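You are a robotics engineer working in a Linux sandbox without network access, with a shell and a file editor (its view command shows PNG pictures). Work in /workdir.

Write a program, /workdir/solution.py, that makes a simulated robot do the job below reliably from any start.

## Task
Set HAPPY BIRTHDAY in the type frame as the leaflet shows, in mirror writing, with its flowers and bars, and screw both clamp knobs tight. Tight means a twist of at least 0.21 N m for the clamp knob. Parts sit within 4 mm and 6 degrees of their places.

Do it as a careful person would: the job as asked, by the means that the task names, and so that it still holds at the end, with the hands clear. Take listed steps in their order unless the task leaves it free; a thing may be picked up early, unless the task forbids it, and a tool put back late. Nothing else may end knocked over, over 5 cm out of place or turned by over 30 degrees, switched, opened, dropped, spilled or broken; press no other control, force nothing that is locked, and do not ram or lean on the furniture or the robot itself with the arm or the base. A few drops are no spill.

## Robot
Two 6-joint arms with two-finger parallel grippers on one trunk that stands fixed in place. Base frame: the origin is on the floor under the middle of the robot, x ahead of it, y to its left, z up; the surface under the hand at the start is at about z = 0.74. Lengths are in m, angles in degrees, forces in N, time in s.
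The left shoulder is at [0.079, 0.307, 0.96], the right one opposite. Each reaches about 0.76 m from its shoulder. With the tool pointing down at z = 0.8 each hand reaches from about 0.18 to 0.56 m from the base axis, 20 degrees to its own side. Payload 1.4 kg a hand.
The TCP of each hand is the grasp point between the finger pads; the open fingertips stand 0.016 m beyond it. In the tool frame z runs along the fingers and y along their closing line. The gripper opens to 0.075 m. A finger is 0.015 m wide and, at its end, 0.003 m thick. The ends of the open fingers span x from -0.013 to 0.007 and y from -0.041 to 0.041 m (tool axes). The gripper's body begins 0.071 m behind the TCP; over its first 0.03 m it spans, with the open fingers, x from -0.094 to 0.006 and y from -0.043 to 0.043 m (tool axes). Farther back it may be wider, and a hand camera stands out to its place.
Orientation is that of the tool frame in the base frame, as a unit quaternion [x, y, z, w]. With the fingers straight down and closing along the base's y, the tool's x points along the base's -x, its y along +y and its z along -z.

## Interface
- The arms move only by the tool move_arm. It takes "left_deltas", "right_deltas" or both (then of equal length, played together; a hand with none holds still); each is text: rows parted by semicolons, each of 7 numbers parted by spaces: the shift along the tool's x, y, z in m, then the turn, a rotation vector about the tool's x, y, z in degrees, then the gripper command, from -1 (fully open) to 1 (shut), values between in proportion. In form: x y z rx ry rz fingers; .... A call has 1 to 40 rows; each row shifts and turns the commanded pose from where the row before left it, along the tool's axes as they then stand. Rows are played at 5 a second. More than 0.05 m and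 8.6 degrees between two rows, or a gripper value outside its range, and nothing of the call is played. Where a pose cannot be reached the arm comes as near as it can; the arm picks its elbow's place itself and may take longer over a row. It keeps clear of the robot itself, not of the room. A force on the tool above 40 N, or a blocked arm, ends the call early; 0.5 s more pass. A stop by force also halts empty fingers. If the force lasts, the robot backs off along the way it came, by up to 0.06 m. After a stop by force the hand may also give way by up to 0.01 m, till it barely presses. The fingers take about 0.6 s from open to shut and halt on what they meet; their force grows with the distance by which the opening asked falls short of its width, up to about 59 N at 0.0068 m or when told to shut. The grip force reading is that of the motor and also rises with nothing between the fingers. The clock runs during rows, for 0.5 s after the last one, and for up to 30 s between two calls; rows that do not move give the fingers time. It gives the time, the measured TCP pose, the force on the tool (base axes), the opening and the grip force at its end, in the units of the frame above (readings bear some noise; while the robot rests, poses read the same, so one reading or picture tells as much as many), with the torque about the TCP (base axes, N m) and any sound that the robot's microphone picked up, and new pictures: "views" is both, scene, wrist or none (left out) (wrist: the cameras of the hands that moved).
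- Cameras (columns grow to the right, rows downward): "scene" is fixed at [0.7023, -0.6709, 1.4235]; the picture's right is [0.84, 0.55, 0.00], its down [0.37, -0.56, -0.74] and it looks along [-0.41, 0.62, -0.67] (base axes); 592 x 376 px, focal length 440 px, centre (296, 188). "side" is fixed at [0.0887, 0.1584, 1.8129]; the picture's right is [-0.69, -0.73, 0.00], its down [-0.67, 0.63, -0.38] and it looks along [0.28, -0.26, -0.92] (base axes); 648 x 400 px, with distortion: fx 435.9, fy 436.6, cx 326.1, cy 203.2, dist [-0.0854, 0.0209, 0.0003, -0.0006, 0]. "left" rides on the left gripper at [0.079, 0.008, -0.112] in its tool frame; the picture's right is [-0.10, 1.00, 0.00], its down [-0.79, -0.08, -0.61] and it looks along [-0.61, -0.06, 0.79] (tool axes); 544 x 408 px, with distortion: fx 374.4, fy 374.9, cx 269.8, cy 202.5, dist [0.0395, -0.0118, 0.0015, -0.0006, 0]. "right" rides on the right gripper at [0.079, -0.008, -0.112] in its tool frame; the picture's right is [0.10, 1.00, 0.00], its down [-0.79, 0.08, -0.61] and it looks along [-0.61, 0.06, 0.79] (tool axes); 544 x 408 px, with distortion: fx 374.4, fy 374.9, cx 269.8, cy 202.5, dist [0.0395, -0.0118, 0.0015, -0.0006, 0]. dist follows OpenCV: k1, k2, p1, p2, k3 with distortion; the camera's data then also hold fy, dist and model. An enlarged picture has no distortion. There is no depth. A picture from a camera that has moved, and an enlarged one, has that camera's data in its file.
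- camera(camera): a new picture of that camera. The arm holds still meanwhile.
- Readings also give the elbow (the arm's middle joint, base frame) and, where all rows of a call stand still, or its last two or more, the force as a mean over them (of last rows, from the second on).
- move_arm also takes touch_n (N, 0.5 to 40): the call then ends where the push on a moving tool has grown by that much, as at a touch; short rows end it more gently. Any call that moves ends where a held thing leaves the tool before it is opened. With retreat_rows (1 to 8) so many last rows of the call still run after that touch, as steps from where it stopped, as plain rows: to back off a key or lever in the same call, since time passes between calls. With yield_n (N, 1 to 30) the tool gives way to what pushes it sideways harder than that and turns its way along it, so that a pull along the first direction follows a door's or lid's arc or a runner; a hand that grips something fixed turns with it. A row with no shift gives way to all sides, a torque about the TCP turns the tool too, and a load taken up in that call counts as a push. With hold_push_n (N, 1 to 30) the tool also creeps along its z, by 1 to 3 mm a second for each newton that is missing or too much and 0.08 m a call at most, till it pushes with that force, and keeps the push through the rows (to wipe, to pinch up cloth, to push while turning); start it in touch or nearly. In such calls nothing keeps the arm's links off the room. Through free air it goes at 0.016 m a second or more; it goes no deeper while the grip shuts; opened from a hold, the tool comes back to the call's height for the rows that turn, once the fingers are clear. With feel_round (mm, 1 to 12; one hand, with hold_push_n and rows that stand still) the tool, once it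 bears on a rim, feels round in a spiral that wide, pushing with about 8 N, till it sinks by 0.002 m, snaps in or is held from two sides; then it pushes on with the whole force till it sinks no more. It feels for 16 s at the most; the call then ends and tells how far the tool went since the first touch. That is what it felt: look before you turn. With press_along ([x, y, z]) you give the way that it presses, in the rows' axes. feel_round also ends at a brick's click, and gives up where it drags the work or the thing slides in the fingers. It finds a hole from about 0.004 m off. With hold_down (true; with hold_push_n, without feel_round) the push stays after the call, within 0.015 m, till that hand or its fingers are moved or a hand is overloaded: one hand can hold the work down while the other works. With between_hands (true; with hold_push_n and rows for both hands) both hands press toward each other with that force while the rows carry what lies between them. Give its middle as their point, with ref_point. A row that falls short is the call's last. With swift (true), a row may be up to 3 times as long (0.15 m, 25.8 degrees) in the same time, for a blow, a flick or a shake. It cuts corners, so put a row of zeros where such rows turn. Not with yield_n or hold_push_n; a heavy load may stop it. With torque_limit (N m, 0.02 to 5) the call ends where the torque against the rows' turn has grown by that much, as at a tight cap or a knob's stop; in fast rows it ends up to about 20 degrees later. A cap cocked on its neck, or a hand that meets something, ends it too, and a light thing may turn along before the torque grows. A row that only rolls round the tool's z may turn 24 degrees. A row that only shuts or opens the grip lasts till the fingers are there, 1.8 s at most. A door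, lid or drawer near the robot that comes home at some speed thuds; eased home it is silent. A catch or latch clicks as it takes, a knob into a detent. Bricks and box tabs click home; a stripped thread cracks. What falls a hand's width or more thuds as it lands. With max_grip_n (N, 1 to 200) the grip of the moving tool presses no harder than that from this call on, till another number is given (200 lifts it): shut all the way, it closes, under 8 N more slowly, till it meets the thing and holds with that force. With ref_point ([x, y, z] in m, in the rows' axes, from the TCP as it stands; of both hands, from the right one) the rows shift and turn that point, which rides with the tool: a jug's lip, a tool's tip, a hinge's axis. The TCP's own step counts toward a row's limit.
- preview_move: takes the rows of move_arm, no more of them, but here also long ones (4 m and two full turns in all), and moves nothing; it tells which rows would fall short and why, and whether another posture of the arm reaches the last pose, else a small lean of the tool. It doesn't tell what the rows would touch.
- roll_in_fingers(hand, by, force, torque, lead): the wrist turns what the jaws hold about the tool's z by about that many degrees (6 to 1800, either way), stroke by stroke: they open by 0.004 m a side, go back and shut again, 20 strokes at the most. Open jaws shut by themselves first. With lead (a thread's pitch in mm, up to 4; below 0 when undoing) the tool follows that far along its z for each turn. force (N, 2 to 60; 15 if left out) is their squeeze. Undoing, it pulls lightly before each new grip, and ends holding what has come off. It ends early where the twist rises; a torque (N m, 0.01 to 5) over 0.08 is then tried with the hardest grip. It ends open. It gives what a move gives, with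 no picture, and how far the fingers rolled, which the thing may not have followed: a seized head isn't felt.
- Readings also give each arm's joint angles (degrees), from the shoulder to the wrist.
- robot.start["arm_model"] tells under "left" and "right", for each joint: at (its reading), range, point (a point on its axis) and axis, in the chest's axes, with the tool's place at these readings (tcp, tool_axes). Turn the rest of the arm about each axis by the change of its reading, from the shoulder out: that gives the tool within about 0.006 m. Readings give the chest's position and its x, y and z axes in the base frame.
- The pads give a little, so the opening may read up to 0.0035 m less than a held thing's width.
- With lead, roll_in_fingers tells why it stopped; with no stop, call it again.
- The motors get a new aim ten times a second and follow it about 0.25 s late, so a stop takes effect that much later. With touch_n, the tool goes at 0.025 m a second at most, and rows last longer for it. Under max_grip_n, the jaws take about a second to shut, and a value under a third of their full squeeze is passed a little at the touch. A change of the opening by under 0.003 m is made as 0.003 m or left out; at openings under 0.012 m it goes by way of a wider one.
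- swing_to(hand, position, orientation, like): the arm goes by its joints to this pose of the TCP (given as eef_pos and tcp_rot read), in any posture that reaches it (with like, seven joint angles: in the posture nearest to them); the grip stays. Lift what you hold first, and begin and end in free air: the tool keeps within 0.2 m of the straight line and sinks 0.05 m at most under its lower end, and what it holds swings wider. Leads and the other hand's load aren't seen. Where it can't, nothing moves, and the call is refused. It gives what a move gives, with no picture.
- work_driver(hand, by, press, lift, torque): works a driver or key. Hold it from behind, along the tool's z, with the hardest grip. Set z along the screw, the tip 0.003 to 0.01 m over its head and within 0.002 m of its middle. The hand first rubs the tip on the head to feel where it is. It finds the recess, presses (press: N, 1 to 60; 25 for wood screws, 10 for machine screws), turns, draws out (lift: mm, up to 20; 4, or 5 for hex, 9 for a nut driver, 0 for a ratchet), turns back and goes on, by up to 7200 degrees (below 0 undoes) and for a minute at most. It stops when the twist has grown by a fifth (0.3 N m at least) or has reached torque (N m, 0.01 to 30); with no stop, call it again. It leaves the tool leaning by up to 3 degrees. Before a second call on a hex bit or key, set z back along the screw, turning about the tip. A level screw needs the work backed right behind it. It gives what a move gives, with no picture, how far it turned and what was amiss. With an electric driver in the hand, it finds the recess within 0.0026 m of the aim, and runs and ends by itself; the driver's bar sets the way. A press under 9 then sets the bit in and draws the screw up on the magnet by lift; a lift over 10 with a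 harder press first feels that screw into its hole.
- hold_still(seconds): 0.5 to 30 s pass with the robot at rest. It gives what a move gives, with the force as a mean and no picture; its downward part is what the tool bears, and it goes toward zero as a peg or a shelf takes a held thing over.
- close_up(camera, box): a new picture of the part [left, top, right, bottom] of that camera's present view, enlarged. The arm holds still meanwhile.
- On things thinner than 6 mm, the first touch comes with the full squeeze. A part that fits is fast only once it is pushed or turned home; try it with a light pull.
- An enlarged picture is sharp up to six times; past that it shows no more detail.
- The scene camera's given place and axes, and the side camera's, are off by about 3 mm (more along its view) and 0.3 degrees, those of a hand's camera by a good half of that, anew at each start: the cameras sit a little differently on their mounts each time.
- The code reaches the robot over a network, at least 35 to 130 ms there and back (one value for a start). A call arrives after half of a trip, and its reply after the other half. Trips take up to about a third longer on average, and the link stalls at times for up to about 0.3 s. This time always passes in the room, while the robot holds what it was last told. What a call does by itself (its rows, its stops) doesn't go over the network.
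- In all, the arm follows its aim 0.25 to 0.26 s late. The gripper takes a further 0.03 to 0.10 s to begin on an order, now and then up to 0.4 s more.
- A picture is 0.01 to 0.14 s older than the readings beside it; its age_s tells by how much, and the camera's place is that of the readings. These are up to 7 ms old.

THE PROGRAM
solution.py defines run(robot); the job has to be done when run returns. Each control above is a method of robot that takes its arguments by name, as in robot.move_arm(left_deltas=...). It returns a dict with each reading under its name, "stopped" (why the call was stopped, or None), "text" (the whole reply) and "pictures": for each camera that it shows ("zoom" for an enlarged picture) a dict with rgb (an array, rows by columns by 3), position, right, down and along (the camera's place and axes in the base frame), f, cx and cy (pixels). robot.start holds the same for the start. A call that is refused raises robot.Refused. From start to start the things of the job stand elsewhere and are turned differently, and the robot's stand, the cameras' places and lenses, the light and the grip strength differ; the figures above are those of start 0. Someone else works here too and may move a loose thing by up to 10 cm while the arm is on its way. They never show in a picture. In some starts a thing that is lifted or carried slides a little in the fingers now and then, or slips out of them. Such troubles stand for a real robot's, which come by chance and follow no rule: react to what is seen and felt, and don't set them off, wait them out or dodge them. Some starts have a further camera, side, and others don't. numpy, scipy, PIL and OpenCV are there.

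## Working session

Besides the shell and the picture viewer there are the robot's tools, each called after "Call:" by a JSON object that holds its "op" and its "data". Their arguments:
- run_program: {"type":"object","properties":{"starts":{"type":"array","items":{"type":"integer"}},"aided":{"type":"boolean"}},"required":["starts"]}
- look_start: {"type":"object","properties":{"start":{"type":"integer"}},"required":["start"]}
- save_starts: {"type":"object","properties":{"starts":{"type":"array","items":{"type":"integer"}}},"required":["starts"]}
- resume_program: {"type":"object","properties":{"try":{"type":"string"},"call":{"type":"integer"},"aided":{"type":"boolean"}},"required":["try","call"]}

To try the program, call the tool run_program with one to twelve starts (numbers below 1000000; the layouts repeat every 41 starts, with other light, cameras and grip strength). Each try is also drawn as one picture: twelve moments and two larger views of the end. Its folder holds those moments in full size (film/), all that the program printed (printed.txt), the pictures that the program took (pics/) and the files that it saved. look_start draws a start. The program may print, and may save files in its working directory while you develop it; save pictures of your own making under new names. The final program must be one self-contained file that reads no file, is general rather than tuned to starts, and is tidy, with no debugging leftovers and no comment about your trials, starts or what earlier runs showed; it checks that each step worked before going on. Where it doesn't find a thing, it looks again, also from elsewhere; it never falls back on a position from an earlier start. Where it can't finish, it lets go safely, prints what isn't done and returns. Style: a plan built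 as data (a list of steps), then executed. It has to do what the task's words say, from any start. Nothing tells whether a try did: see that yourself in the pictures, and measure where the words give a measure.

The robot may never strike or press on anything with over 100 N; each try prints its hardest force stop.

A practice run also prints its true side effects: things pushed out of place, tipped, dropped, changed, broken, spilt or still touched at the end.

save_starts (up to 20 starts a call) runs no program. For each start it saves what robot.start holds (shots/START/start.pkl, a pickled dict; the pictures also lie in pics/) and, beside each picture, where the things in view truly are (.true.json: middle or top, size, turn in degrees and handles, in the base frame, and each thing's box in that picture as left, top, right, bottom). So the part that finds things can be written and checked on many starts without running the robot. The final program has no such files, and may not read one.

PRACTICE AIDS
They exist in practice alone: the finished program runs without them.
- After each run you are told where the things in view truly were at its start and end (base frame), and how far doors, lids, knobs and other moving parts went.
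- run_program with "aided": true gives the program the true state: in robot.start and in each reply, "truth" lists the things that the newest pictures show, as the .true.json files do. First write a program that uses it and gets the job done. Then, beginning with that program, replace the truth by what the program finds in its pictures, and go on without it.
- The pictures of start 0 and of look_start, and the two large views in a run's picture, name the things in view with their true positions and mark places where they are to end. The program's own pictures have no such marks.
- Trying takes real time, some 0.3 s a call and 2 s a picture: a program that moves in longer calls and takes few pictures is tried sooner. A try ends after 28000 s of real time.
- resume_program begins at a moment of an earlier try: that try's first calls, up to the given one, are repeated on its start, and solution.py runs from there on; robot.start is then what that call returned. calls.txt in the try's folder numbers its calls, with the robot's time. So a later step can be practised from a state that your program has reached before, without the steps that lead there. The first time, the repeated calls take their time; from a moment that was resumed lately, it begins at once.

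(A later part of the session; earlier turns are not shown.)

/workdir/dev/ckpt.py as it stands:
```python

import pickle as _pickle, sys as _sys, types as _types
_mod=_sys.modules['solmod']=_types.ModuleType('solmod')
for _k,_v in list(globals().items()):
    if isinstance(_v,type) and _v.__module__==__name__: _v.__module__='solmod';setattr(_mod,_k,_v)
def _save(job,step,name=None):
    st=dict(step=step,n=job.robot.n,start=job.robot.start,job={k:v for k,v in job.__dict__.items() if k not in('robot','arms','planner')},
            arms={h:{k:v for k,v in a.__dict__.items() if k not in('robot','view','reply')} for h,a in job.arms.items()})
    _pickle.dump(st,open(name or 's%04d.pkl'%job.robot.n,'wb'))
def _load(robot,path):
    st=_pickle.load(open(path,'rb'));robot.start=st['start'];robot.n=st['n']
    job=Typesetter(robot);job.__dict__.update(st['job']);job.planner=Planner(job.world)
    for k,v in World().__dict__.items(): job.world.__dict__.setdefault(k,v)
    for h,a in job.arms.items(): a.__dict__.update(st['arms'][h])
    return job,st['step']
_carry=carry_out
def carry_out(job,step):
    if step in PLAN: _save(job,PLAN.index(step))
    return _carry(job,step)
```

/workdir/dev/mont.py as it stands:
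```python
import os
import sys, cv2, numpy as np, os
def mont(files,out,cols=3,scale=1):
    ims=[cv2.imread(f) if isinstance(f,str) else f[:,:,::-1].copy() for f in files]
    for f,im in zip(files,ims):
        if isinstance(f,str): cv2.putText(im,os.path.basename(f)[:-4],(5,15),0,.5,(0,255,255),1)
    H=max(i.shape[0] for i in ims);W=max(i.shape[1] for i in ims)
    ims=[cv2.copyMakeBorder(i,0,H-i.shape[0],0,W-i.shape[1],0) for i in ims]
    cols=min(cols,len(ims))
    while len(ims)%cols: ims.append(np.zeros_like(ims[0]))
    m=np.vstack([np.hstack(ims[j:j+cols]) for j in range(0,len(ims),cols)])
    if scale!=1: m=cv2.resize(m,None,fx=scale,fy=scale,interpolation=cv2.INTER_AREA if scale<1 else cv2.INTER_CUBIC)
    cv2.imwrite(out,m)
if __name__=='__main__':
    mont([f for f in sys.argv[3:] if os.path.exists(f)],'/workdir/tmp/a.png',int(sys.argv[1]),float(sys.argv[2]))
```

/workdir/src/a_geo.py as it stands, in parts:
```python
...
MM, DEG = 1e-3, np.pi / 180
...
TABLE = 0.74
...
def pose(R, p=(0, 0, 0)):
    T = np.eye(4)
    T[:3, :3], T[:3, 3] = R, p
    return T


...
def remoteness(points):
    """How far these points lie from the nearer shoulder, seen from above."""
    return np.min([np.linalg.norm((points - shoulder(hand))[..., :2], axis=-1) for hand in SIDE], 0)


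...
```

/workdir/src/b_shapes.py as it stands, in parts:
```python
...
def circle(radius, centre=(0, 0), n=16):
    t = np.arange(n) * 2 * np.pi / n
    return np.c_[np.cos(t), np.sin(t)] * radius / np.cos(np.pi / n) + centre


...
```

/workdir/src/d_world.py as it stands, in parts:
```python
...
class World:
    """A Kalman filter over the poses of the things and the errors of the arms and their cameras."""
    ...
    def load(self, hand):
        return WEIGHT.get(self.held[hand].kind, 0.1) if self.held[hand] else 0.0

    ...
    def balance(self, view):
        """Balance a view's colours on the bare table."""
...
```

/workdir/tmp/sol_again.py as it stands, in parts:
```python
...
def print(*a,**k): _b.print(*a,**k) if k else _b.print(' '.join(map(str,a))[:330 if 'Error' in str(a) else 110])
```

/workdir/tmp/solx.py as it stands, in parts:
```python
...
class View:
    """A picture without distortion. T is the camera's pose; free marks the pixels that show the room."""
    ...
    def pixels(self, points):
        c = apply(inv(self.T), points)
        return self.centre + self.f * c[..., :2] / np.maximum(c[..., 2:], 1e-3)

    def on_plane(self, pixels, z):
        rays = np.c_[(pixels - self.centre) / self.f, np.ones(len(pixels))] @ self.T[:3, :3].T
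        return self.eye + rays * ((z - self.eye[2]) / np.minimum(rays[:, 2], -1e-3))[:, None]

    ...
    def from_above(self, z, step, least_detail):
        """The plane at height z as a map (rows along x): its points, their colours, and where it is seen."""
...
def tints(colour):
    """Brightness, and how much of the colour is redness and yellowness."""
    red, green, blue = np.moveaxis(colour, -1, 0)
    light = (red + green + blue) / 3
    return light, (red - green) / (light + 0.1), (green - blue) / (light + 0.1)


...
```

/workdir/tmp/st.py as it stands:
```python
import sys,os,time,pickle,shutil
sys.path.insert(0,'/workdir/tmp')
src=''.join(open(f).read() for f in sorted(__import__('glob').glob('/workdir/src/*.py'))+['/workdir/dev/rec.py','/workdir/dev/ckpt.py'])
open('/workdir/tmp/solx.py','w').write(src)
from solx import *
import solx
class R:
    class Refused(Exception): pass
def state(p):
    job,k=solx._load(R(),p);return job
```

Call:
{"op": "run_program", "data": {"starts": [19,17,12,13,14,18]}}

```text
start 19: the program ran to its end; ended at 141 s after 55 calls; force stops 0; side effects: none; picture: runs/029_start19/film.png
truly, at the start (base frame, m): flower type block middle [0.747, -0.296, 0.752], turned -161.0 degrees; letter h type block middle [0.428, -0.226, 0.752], turned 87.0 degrees; letter a type block middle [0.352, 0.157, 0.752], turned 69.0 degrees; letter p type block middle [0.625, -0.365, 0.752], turned -2.0 degrees; letter p type block middle [0.398, -0.347, 0.752], turned -56.0 degrees; letter y type block middle [0.342, 0.073, 0.752], turned -136.0 degrees; flower type block middle [0.632, 0.095, 0.752], turned 49.0 degrees; letter b type block middle [0.593, -0.109, 0.752], turned -161.0 degrees; letter i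 type block middle [0.284, -0.091, 0.752], turned -124.0 degrees; letter r type block middle [0.332, -0.041, 0.752], turned 66.0 degrees; letter t type block middle [0.289, -0.281, 0.752], turned 152.0 degrees; letter h type block middle [0.421, 0.21, 0.752], turned -161.0 degrees; letter d type block middle [0.326, -0.141, 0.752], turned 115.0 degrees; letter a type block middle [0.341, 0.012, 0.752], turned -171.0 degrees; letter y type block middle [0.466, -0.296, 0.752], turned 4.0 degrees; spacing bar middle [0.555, 0.148, 0.747], turned -66.0 degrees
truly, at the end (base frame, m): flower type block middle [0.747, -0.296, 0.752], turned -161.0 degrees; letter h type block middle [0.428, -0.226, 0.752], turned 87.0 degrees; letter a type block middle [0.352, 0.157, 0.752], turned 69.0 degrees; letter p type block middle [0.625, -0.365, 0.752], turned -2.0 degrees; letter p type block middle [0.398, -0.347, 0.752], turned -56.0 degrees; letter y type block middle [0.342, 0.073, 0.752], turned -136.0 degrees; flower type block middle [0.632, 0.095, 0.752], turned 49.0 degrees; letter b type block middle [0.593, -0.109, 0.752], turned -161.0 degrees; letter i type block middle [0.284, -0.091, 0.752], turned -124.0 degrees; letter r type block middle [0.332, -0.041, 0.752], turned 66.0 degrees; letter t type block middle [0.289, -0.281, 0.752], turned 152.0 degrees; letter h type block middle [0.421, 0.21, 0.752], turned -161.0 degrees; letter d type block middle [0.326, -0.141, 0.752], turned 115.0 degrees; letter a type block middle [0.341, 0.012, 0.752], turned -171.0 degrees; letter y type block middle [0.466, -0.296, 0.752], turned 4.0 degrees; spacing bar middle [0.555, 0.148, 0.747], turned -66.0 degrees
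lacking {} calls 55
The type is set and both knobs are tight.
106 s

start 17: the program ran to its end; ended at 133 s after 51 calls; force stops 0; side effects: none; picture: runs/029_start17/film.png
truly, at the start (base frame, m): flower type block middle [0.497, -0.182, 0.752], turned 149.0 degrees; letter h type block middle [0.66, -0.229, 0.752], turned -159.0 degrees; letter a type block middle [0.413, 0.241, 0.752], turned -21.0 degrees; letter p type block middle [0.349, 0.002, 0.752], turned 69.0 degrees; letter p type block middle [0.351, -0.194, 0.752], turned 50.0 degrees; letter y type block middle [0.327, 0.374, 0.752], turned -117.0 degrees; flower type block middle [0.333, 0.202, 0.752], turned -38.0 degrees; letter b type block middle [0.394, 0.071, 0.752], turned 145.0 degrees; letter i type block middle [0.484, -0.318, 0.752], turned -171.0 degrees; letter r type block middle [0.659, 0.121, 0.752], turned -16.0 degrees; letter t type block middle [0.415, -0.246, 0.752], turned -118.0 degrees; letter h type block middle [0.574, 0.219, 0.752], turned -110.0 degrees; letter d type block middle [0.656, -0.093, 0.752], turned -34.0 degrees; letter a type block middle [0.364, 0.307, 0.752], turned 86.0 degrees; letter y type block middle [0.439, -0.148, 0.752], turned -165.0 degrees; spacing bar middle [0.481, 0.461, 0.747], turned 65.0 degrees
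truly, at the end (base frame, m): flower type block middle [0.497, -0.182, 0.752], turned 149.0 degrees; letter h type block middle [0.66, -0.229, 0.752], turned -159.0 degrees; letter a type block middle [0.413, 0.241, 0.752], turned -21.0 degrees; letter p type block middle [0.349, 0.002, 0.752], turned 69.0 degrees; letter p type block middle [0.351, -0.194, 0.752], turned 50.0 degrees; letter y type block middle [0.327, 0.374, 0.752], turned -117.0 degrees; flower type block middle [0.333, 0.202, 0.752], turned -38.0 degrees; letter b type block middle [0.394, 0.071, 0.752], turned 145.0 degrees; letter i type block middle [0.484, -0.318, 0.752], turned -171.0 degrees; letter r type block middle [0.659, 0.121, 0.752], turned -16.0 degrees; letter t type block middle [0.415, -0.246, 0.752], turned -118.0 degrees; letter h type block middle [0.574, 0.219, 0.752], turned -110.0 degrees; letter d type block middle [0.656, -0.093, 0.752], turned -34.0 degrees; letter a type block middle [0.364, 0.307, 0.752], turned 86.0 degrees; letter y type block middle [0.439, -0.148, 0.752], turned -165.0 degrees; spacing bar middle [0.481, 0.461, 0.747], turned 65.0 degrees
lacking {} calls 51
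The type is set and both knobs are tight.
98 s

start 12: the program ran to its end; ended at 111 s after 52 calls; force stops 0; side effects: none; picture: runs/029_start12/film.png
truly, at the start (base frame, m): flower type block middle [0.298, -0.29, 0.752], turned 49.0 degrees; letter h type block middle [0.505, -0.138, 0.752], turned -65.0 degrees; letter a type block middle [0.709, 0.298, 0.752], turned 61.0 degrees; letter p type block middle [0.567, 0.089, 0.752], turned -60.0 degrees; letter p type block middle [0.239, 0.059, 0.752], turned -114.0 degrees; letter y type block middle [0.511, 0.213, 0.752], turned -121.0 degrees; flower type block middle [0.271, 0.005, 0.752], turned -162.0 degrees; letter b type block middle [0.338, 0.471, 0.752], turned -43.0 degrees; letter i type block middle [0.286, -0.058, 0.752], turned -177.0 degrees; letter r type block middle [0.316, 0.238, 0.752], turned -75.0 degrees; letter t type block middle [0.286, -0.202, 0.752], turned 109.0 degrees; letter h type block middle [0.478, 0.28, 0.752], turned 126.0 degrees; letter d type block middle [0.565, -0.022, 0.752], turned 135.0 degrees; letter a type block middle [0.433, 0.439, 0.752], turned -45.0 degrees; letter y type block middle [0.395, 0.187, 0.752], turned 84.0 degrees; spacing bar middle [0.564, 0.213, 0.747], turned -88.0 degrees
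truly, at the end (base frame, m): flower type block middle [0.298, -0.29, 0.752], turned 49.0 degrees; letter h type block middle [0.505, -0.138, 0.752], turned -65.0 degrees; letter a type block middle [0.709, 0.298, 0.752], turned 61.0 degrees; letter p type block middle [0.567, 0.089, 0.752], turned -60.0 degrees; letter p type block middle [0.239, 0.059, 0.752], turned -114.0 degrees; letter y type block middle [0.511, 0.213, 0.752], turned -121.0 degrees; flower type block middle [0.271, 0.005, 0.752], turned -162.0 degrees; letter b type block middle [0.338, 0.471, 0.752], turned -43.0 degrees; letter i type block middle [0.286, -0.058, 0.752], turned -177.0 degrees; letter r type block middle [0.316, 0.238, 0.752], turned -75.0 degrees; letter t type block middle [0.286, -0.202, 0.752], turned 109.0 degrees; letter h type block middle [0.478, 0.28, 0.752], turned 126.0 degrees; letter d type block middle [0.565, -0.022, 0.752], turned 135.0 degrees; letter a type block middle [0.433, 0.439, 0.752], turned -45.0 degrees; letter y type block middle [0.395, 0.187, 0.752], turned 84.0 degrees; spacing bar middle [0.564, 0.213, 0.747], turned -88.0 degrees
lacking {} calls 52
The type is set and both knobs are tight.
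87 s

start 13: the program ran to its end; ended at 115 s after 47 calls; force stops 0; side effects: none; picture: runs/029_start13/film.png
truly, at the start (base frame, m): flower type block middle [0.596, 0.131, 0.752], turned -32.0 degrees; letter h type block middle [0.283, 0.072, 0.752], turned -79.0 degrees; letter a type block middle [0.296, 0.178, 0.752], turned 41.0 degrees; letter p type block middle [0.347, -0.077, 0.752], turned 99.0 degrees; letter p type block middle [0.402, -0.228, 0.752], turned -48.0 degrees; letter y type block middle [0.597, 0.204, 0.752], turned -157.0 degrees; flower type block middle [0.399, 0.439, 0.752], turned 155.0 degrees; letter b type block middle [0.46, 0.547, 0.752], turned -98.0 degrees; letter i type block middle [0.343, -0.136, 0.752], turned -139.0 degrees; letter r type block middle [0.357, 0.377, 0.752], turned 71.0 degrees; letter h type block middle [0.338, 0.04, 0.752], turned 173.0 degrees; letter d type block middle [0.663, -0.178, 0.752], turned 29.0 degrees; letter a type block middle [0.278, 0.482, 0.752], turned 38.0 degrees; letter y type block middle [0.576, -0.008, 0.752], turned 80.0 degrees; spacing bar middle [0.6, 0.525, 0.747], turned -64.0 degrees; spacing bar middle [0.577, 0.342, 0.747], turned 90.0 degrees
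truly, at the end (base frame, m): flower type block middle [0.596, 0.131, 0.752], turned -32.0 degrees; letter h type block middle [0.283, 0.072, 0.752], turned -79.0 degrees; letter a type block middle [0.296, 0.178, 0.752], turned 41.0 degrees; letter p type block middle [0.347, -0.077, 0.752], turned 99.0 degrees; letter p type block middle [0.402, -0.228, 0.752], turned -48.0 degrees; letter y type block middle [0.597, 0.204, 0.752], turned -157.0 degrees; flower type block middle [0.399, 0.439, 0.752], turned 155.0 degrees; letter b type block middle [0.46, 0.547, 0.752], turned -98.0 degrees; letter i type block middle [0.343, -0.136, 0.752], turned -139.0 degrees; letter r type block middle [0.357, 0.377, 0.752], turned 71.0 degrees; letter t type block middle [0.59, -0.262, 0.752], turned 162.0 degrees; letter h type block middle [0.338, 0.04, 0.752], turned 173.0 degrees; letter d type block middle [0.663, -0.178, 0.752], turned 29.0 degrees; letter a type block middle [0.278, 0.482, 0.752], turned 38.0 degrees; letter y type block middle [0.576, -0.008, 0.752], turned 80.0 degrees; spacing bar middle [0.6, 0.525, 0.747], turned -64.0 degrees
lacking {} calls 47
The type is set and both knobs are tight.
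96 s

start 14: the program ran to its end; ended at 120 s after 46 calls; force stops 0; side effects: none; picture: runs/029_start14/film.png
truly, at the start (base frame, m): flower type block middle [0.608, -0.391, 0.752], turned 157.0 degrees; letter h type block middle [0.418, -0.211, 0.752], turned 141.0 degrees; letter a type block middle [0.27, -0.025, 0.752], turned -175.0 degrees; letter p type block middle [0.489, -0.406, 0.752], turned -138.0 degrees; letter p type block middle [0.228, -0.216, 0.752], turned 27.0 degrees; letter y type block middle [0.231, 0.105, 0.752], turned -26.0 degrees; flower type block middle [0.279, 0.253, 0.752], turned -9.0 degrees; letter b type block middle [0.465, 0.316, 0.752], turned 41.0 degrees; letter i type block middle [0.223, -0.136, 0.752], turned -66.0 degrees; letter r type block middle [0.31, 0.384, 0.752], turned 111.0 degrees; letter t type block middle [0.227, -0.287, 0.752], turned -66.0 degrees; letter h type block middle [0.307, 0.308, 0.752], turned 174.0 degrees; letter d type block middle [0.444, -0.291, 0.752], turned -5.0 degrees; letter a type block middle [0.58, -0.075, 0.752], turned 85.0 degrees; letter y type block middle [0.583, -0.005, 0.752], turned 118.0 degrees; spacing bar middle [0.542, 0.168, 0.747], turned 175.0 degrees
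truly, at the end (base frame, m): flower type block middle [0.608, -0.391, 0.752], turned 157.0 degrees; letter h type block middle [0.418, -0.211, 0.752], turned 141.0 degrees; letter a type block middle [0.27, -0.025, 0.752], turned -175.0 degrees; letter p type block middle [0.489, -0.406, 0.752], turned -138.0 degrees; letter p type block middle [0.228, -0.216, 0.752], turned 27.0 degrees; letter y type block middle [0.231, 0.105, 0.752], turned -26.0 degrees; flower type block middle [0.279, 0.253, 0.752], turned -9.0 degrees; letter b type block middle [0.465, 0.316, 0.752], turned 41.0 degrees; letter i type block middle [0.223, -0.136, 0.752], turned -66.0 degrees; letter r type block middle [0.31, 0.384, 0.752], turned 111.0 degrees; letter t type block middle [0.227, -0.287, 0.752], turned -66.0 degrees; letter h type block middle [0.307, 0.308, 0.752], turned 174.0 degrees; letter d type block middle [0.444, -0.291, 0.752], turned -5.0 degrees; letter a type block middle [0.58, -0.075, 0.752], turned 85.0 degrees; letter y type block middle [0.583, -0.005, 0.752], turned 118.0 degrees; spacing bar middle [0.542, 0.168, 0.747], turned 175.0 degrees
lacking {} calls 46
The type is set and both knobs are tight.
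96 s

start 18: the program ran to its end; ended at 150 s after 55 calls; force stops 0; side effects: none; picture: runs/029_start18/film.png
truly, at the start (base frame, m): flower type block middle [0.393, -0.114, 0.752], turned 170.0 degrees; letter h type block middle [0.407, -0.178, 0.752], turned -42.0 degrees; letter a type block middle [0.346, 0.251, 0.752], turned -170.0 degrees; letter p type block middle [0.314, 0.118, 0.752], turned 154.0 degrees; letter p type block middle [0.47, -0.19, 0.752], turned 17.0 degrees; letter y type block middle [0.311, 0.065, 0.752], turned 61.0 degrees; flower type block middle [0.505, 0.34, 0.752], turned -176.0 degrees; letter b type block middle [0.598, 0.185, 0.752], turned -140.0 degrees; letter i type block middle [0.276, -0.097, 0.752], turned 39.0 degrees; letter r type block middle [0.403, 0.295, 0.752], turned 142.0 degrees; letter t type block middle [0.52, -0.055, 0.752], turned 53.0 degrees; letter h type block middle [0.313, 0.324, 0.752], turned 15.0 degrees; letter d type block middle [0.3, -0.023, 0.752], turned 47.0 degrees; letter a type block middle [0.703, 0.352, 0.752], turned -52.0 degrees; letter y type block middle [0.489, -0.308, 0.752], turned -49.0 degrees; spacing bar middle [0.595, 0.408, 0.747], turned -100.0 degrees
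truly, at the end (base frame, m): letter h type block middle [0.407, -0.178, 0.752], turned -42.0 degrees; letter a type block middle [0.346, 0.251, 0.752], turned -170.0 degrees; letter p type block middle [0.314, 0.118, 0.752], turned 154.0 degrees; letter p type block middle [0.47, -0.19, 0.752], turned 17.0 degrees; letter y type block middle [0.311, 0.065, 0.752], turned 61.0 degrees; flower type block middle [0.505, 0.34, 0.752], turned -176.0 degrees; letter b type block middle [0.598, 0.185, 0.752], turned -140.0 degrees; letter i type block middle [0.276, -0.097, 0.752], turned 39.0 degrees; letter r type block middle [0.403, 0.295, 0.752], turned 142.0 degrees; letter h type block middle [0.313, 0.324, 0.752], turned 15.0 degrees; letter d type block middle [0.3, -0.023, 0.752], turned 47.0 degrees; letter a type block middle [0.703, 0.352, 0.752], turned -52.0 degrees; letter y type block middle [0.489, -0.308, 0.752], turned -49.0 degrees; spacing bar middle [0.595, 0.408, 0.747], turned -100.0 degrees; spacing bar middle [0.385, 0.455, 0.747], turned -65.0 degrees; lock bar middle [0.596, -0.157, 0.754], turned -110.0 degrees
lacking {} calls 55
The type is set and both knobs are tight.
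111 s
```

```bash
cd /workdir; for s in 19 17 12 13 14 18; do grep -E "scan|THINGS" runs/029_start$s/out.txt | sed 's/np.float64//g; s/[(),'"'"']//g; s/  */ /g' | awk '/THINGS/{print;next}{n=gsub(/:/,"");printf "%s/%s ",n,$NF}'; done; python3 dev/mont.py 3 0.45 runs/029_start{19,17,12,13,14,18}/v*.jpg
```

```text
6/34 4/20 4/20 3/0 3/0 2/0 2/0 2/0 2/0 1/0 1/4 1/10 1/0 1/0 1/11 1/11  55 141 THINGS [knob 0.583 -0.312 knob 0.31 -0.367 clamp 0.503 -0.438 * 0.733 -0.308 * 0.626 0.085]
9/47 9/58 9/36 8/40 5/9 4/0 4/0 3/0 3/0 1/0 1/6 1/19  51 133 THINGS [R 0.649 0.121 knob 0.779 -0.231 clamp 0.561 -0.183 D 0.646 -0.094 knob 0.461 -0.391]
10/51 8/19 7/8 5/4 4/4 3/0 3/0 3/0 2/0 1/0 1/0 1/0 1/0 1/0 1/0 1/0 1/0 1/4  52 111 THINGS [knob 0.456 -0.132 knob 0.399 -0.153 clamp 0.425 -0.273 A 0.725 0.29]
11/80 11/69 10/57 9/34 8/34 6/25 5/4 5/4 4/0 3/0 3/0 1/0 1/0 1/0 1/0 1/0 1/0  47 115 THINGS [knob 0.267 0.013 knob 0.601 0.071 clamp 0.485 -0.09 D 0.658 -0.179]
12/71 12/51 10/26 8/25 7/23 5/17 5/11 2/7 2/7 2/7 1/7 1/7 1/7 1/27  46 120 THINGS [knob 0.515 -0.25 knob 0.544 -0.327 clamp 0.317 -0.338]
11/78 11/79 9/54 8/56 8/59 7/50 6/39 4/11 2/0 2/0 1/0 1/0 1/0 1/0 1/0 1/0 1/0 1/0 1/10  55 150 THINGS [knob 0.62 0.08 knob 0.466 -0.119 clamp 0.589 -0.161 A 0.699 0.348]
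```

View /workdir/tmp/a.png

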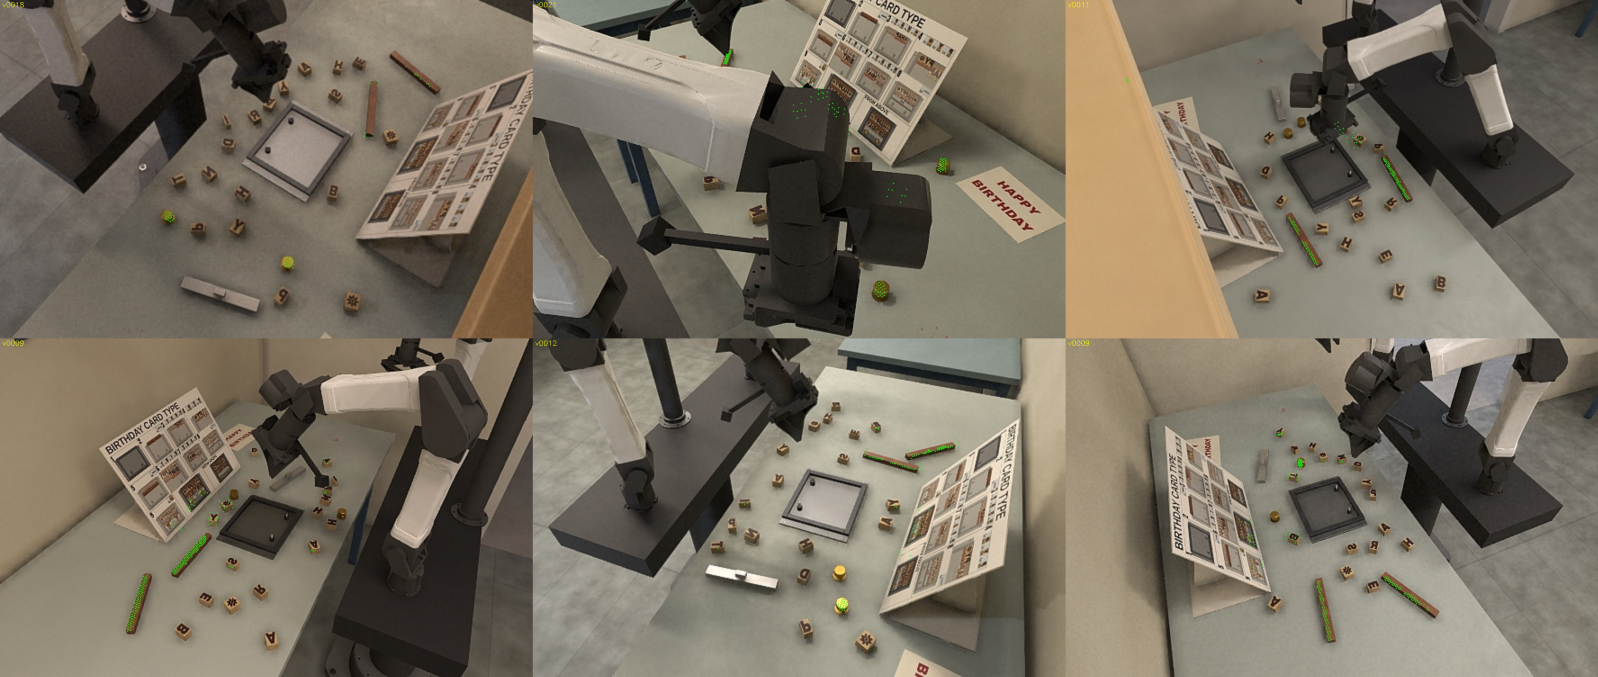

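```bash
cd /workdir/tmp; cat > h1.py <<'E'
from st import *
import json
sys.path.insert(0,'/workdir/dev');from mont import mont
ims=[]
for s in range(20):
    st=pickle.load(open(f'/workdir/shots/{s}/start.pkl','rb'));p=st['pictures']['scene']
    v=View(p,'scene');v.T=pose(np.array([p[a] for a in('right','down','along')]).T,p['position'])
    w=World();w.balance(v)
    d=json.load(open(f'/workdir/shots/{s}/pics/000_scene.true.json'));d=d['things'] if isinstance(d,dict) else d
    P=np.array([t.get('centre') or t.get('middle') for t in d if 'block' in t['name']]);P=v.on_plane(v.pixels(P),TABLE)
    points,colour,seen=v.from_above(TABLE,5*MM,.15);l,red,yel=tints(colour);out=[]
    for th in(.2,.25,.3):
        m=(seen&(red+yel>th)&(yel>.04)&(red>.08)).astype(np.uint8)
        m=m&~cv2.dilate(cv2.morphologyEx(m,cv2.MORPH_OPEN,np.ones((12,12))),np.ones((5,5)))
        Q=points[cv2.erode(m,np.ones((2,2)))>0];Q=Q[(remoteness(Q)<.77)&(Q[:,0]>.15)]
        out.append('%d/%d %d'%((np.linalg.norm(P[:,None]-Q,axis=2).min(1)<.02).sum(),len(P),len(Q)))
        if th==.25:
            im=v.rgb.copy()
            for q in v.pixels(Q): cv2.circle(im,tuple(int(x) for x in q),0,(0,255,0),-1)
            ims.append(im)
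    print(s,out)
mont(ims,'/workdir/tmp/a.png',4,.7)
E
python3 h1.py
```

```text
0 ['15/15 1468', '15/15 691', '15/15 411']
1 ['14/14 921', '14/14 649', '14/14 432']
2 ['15/15 1340', '15/15 1086', '15/15 904']
3 ['15/15 842', '14/15 555', '12/15 369']
4 ['13/15 851', '13/15 746', '13/15 596']
5 ['15/15 1046', '15/15 667', '15/15 453']
6 ['14/15 1279', '13/15 972', '12/15 700']
7 ['15/15 1236', '15/15 976', '15/15 806']
8 ['14/15 852', '14/15 682', '14/15 475']
9 ['15/15 1109', '15/15 716', '15/15 441']
10 ['12/15 823', '12/15 699', '12/15 572']
11 ['15/15 1007', '15/15 795', '14/15 647']
12 ['15/15 886', '15/15 710', '15/15 551']
13 ['14/14 1400', '14/14 1111', '14/14 891']
14 ['15/15 1163', '15/15 780', '14/15 542']
15 ['14/15 1381', '14/15 1066', '14/15 887']
16 ['14/15 1243', '14/15 1035', '14/15 836']
17 ['12/15 979', '12/15 800', '12/15 582']
18 ['15/15 1057', '15/15 803', '15/15 622']
19 ['15/15 846', '14/15 586', '11/15 376']
```

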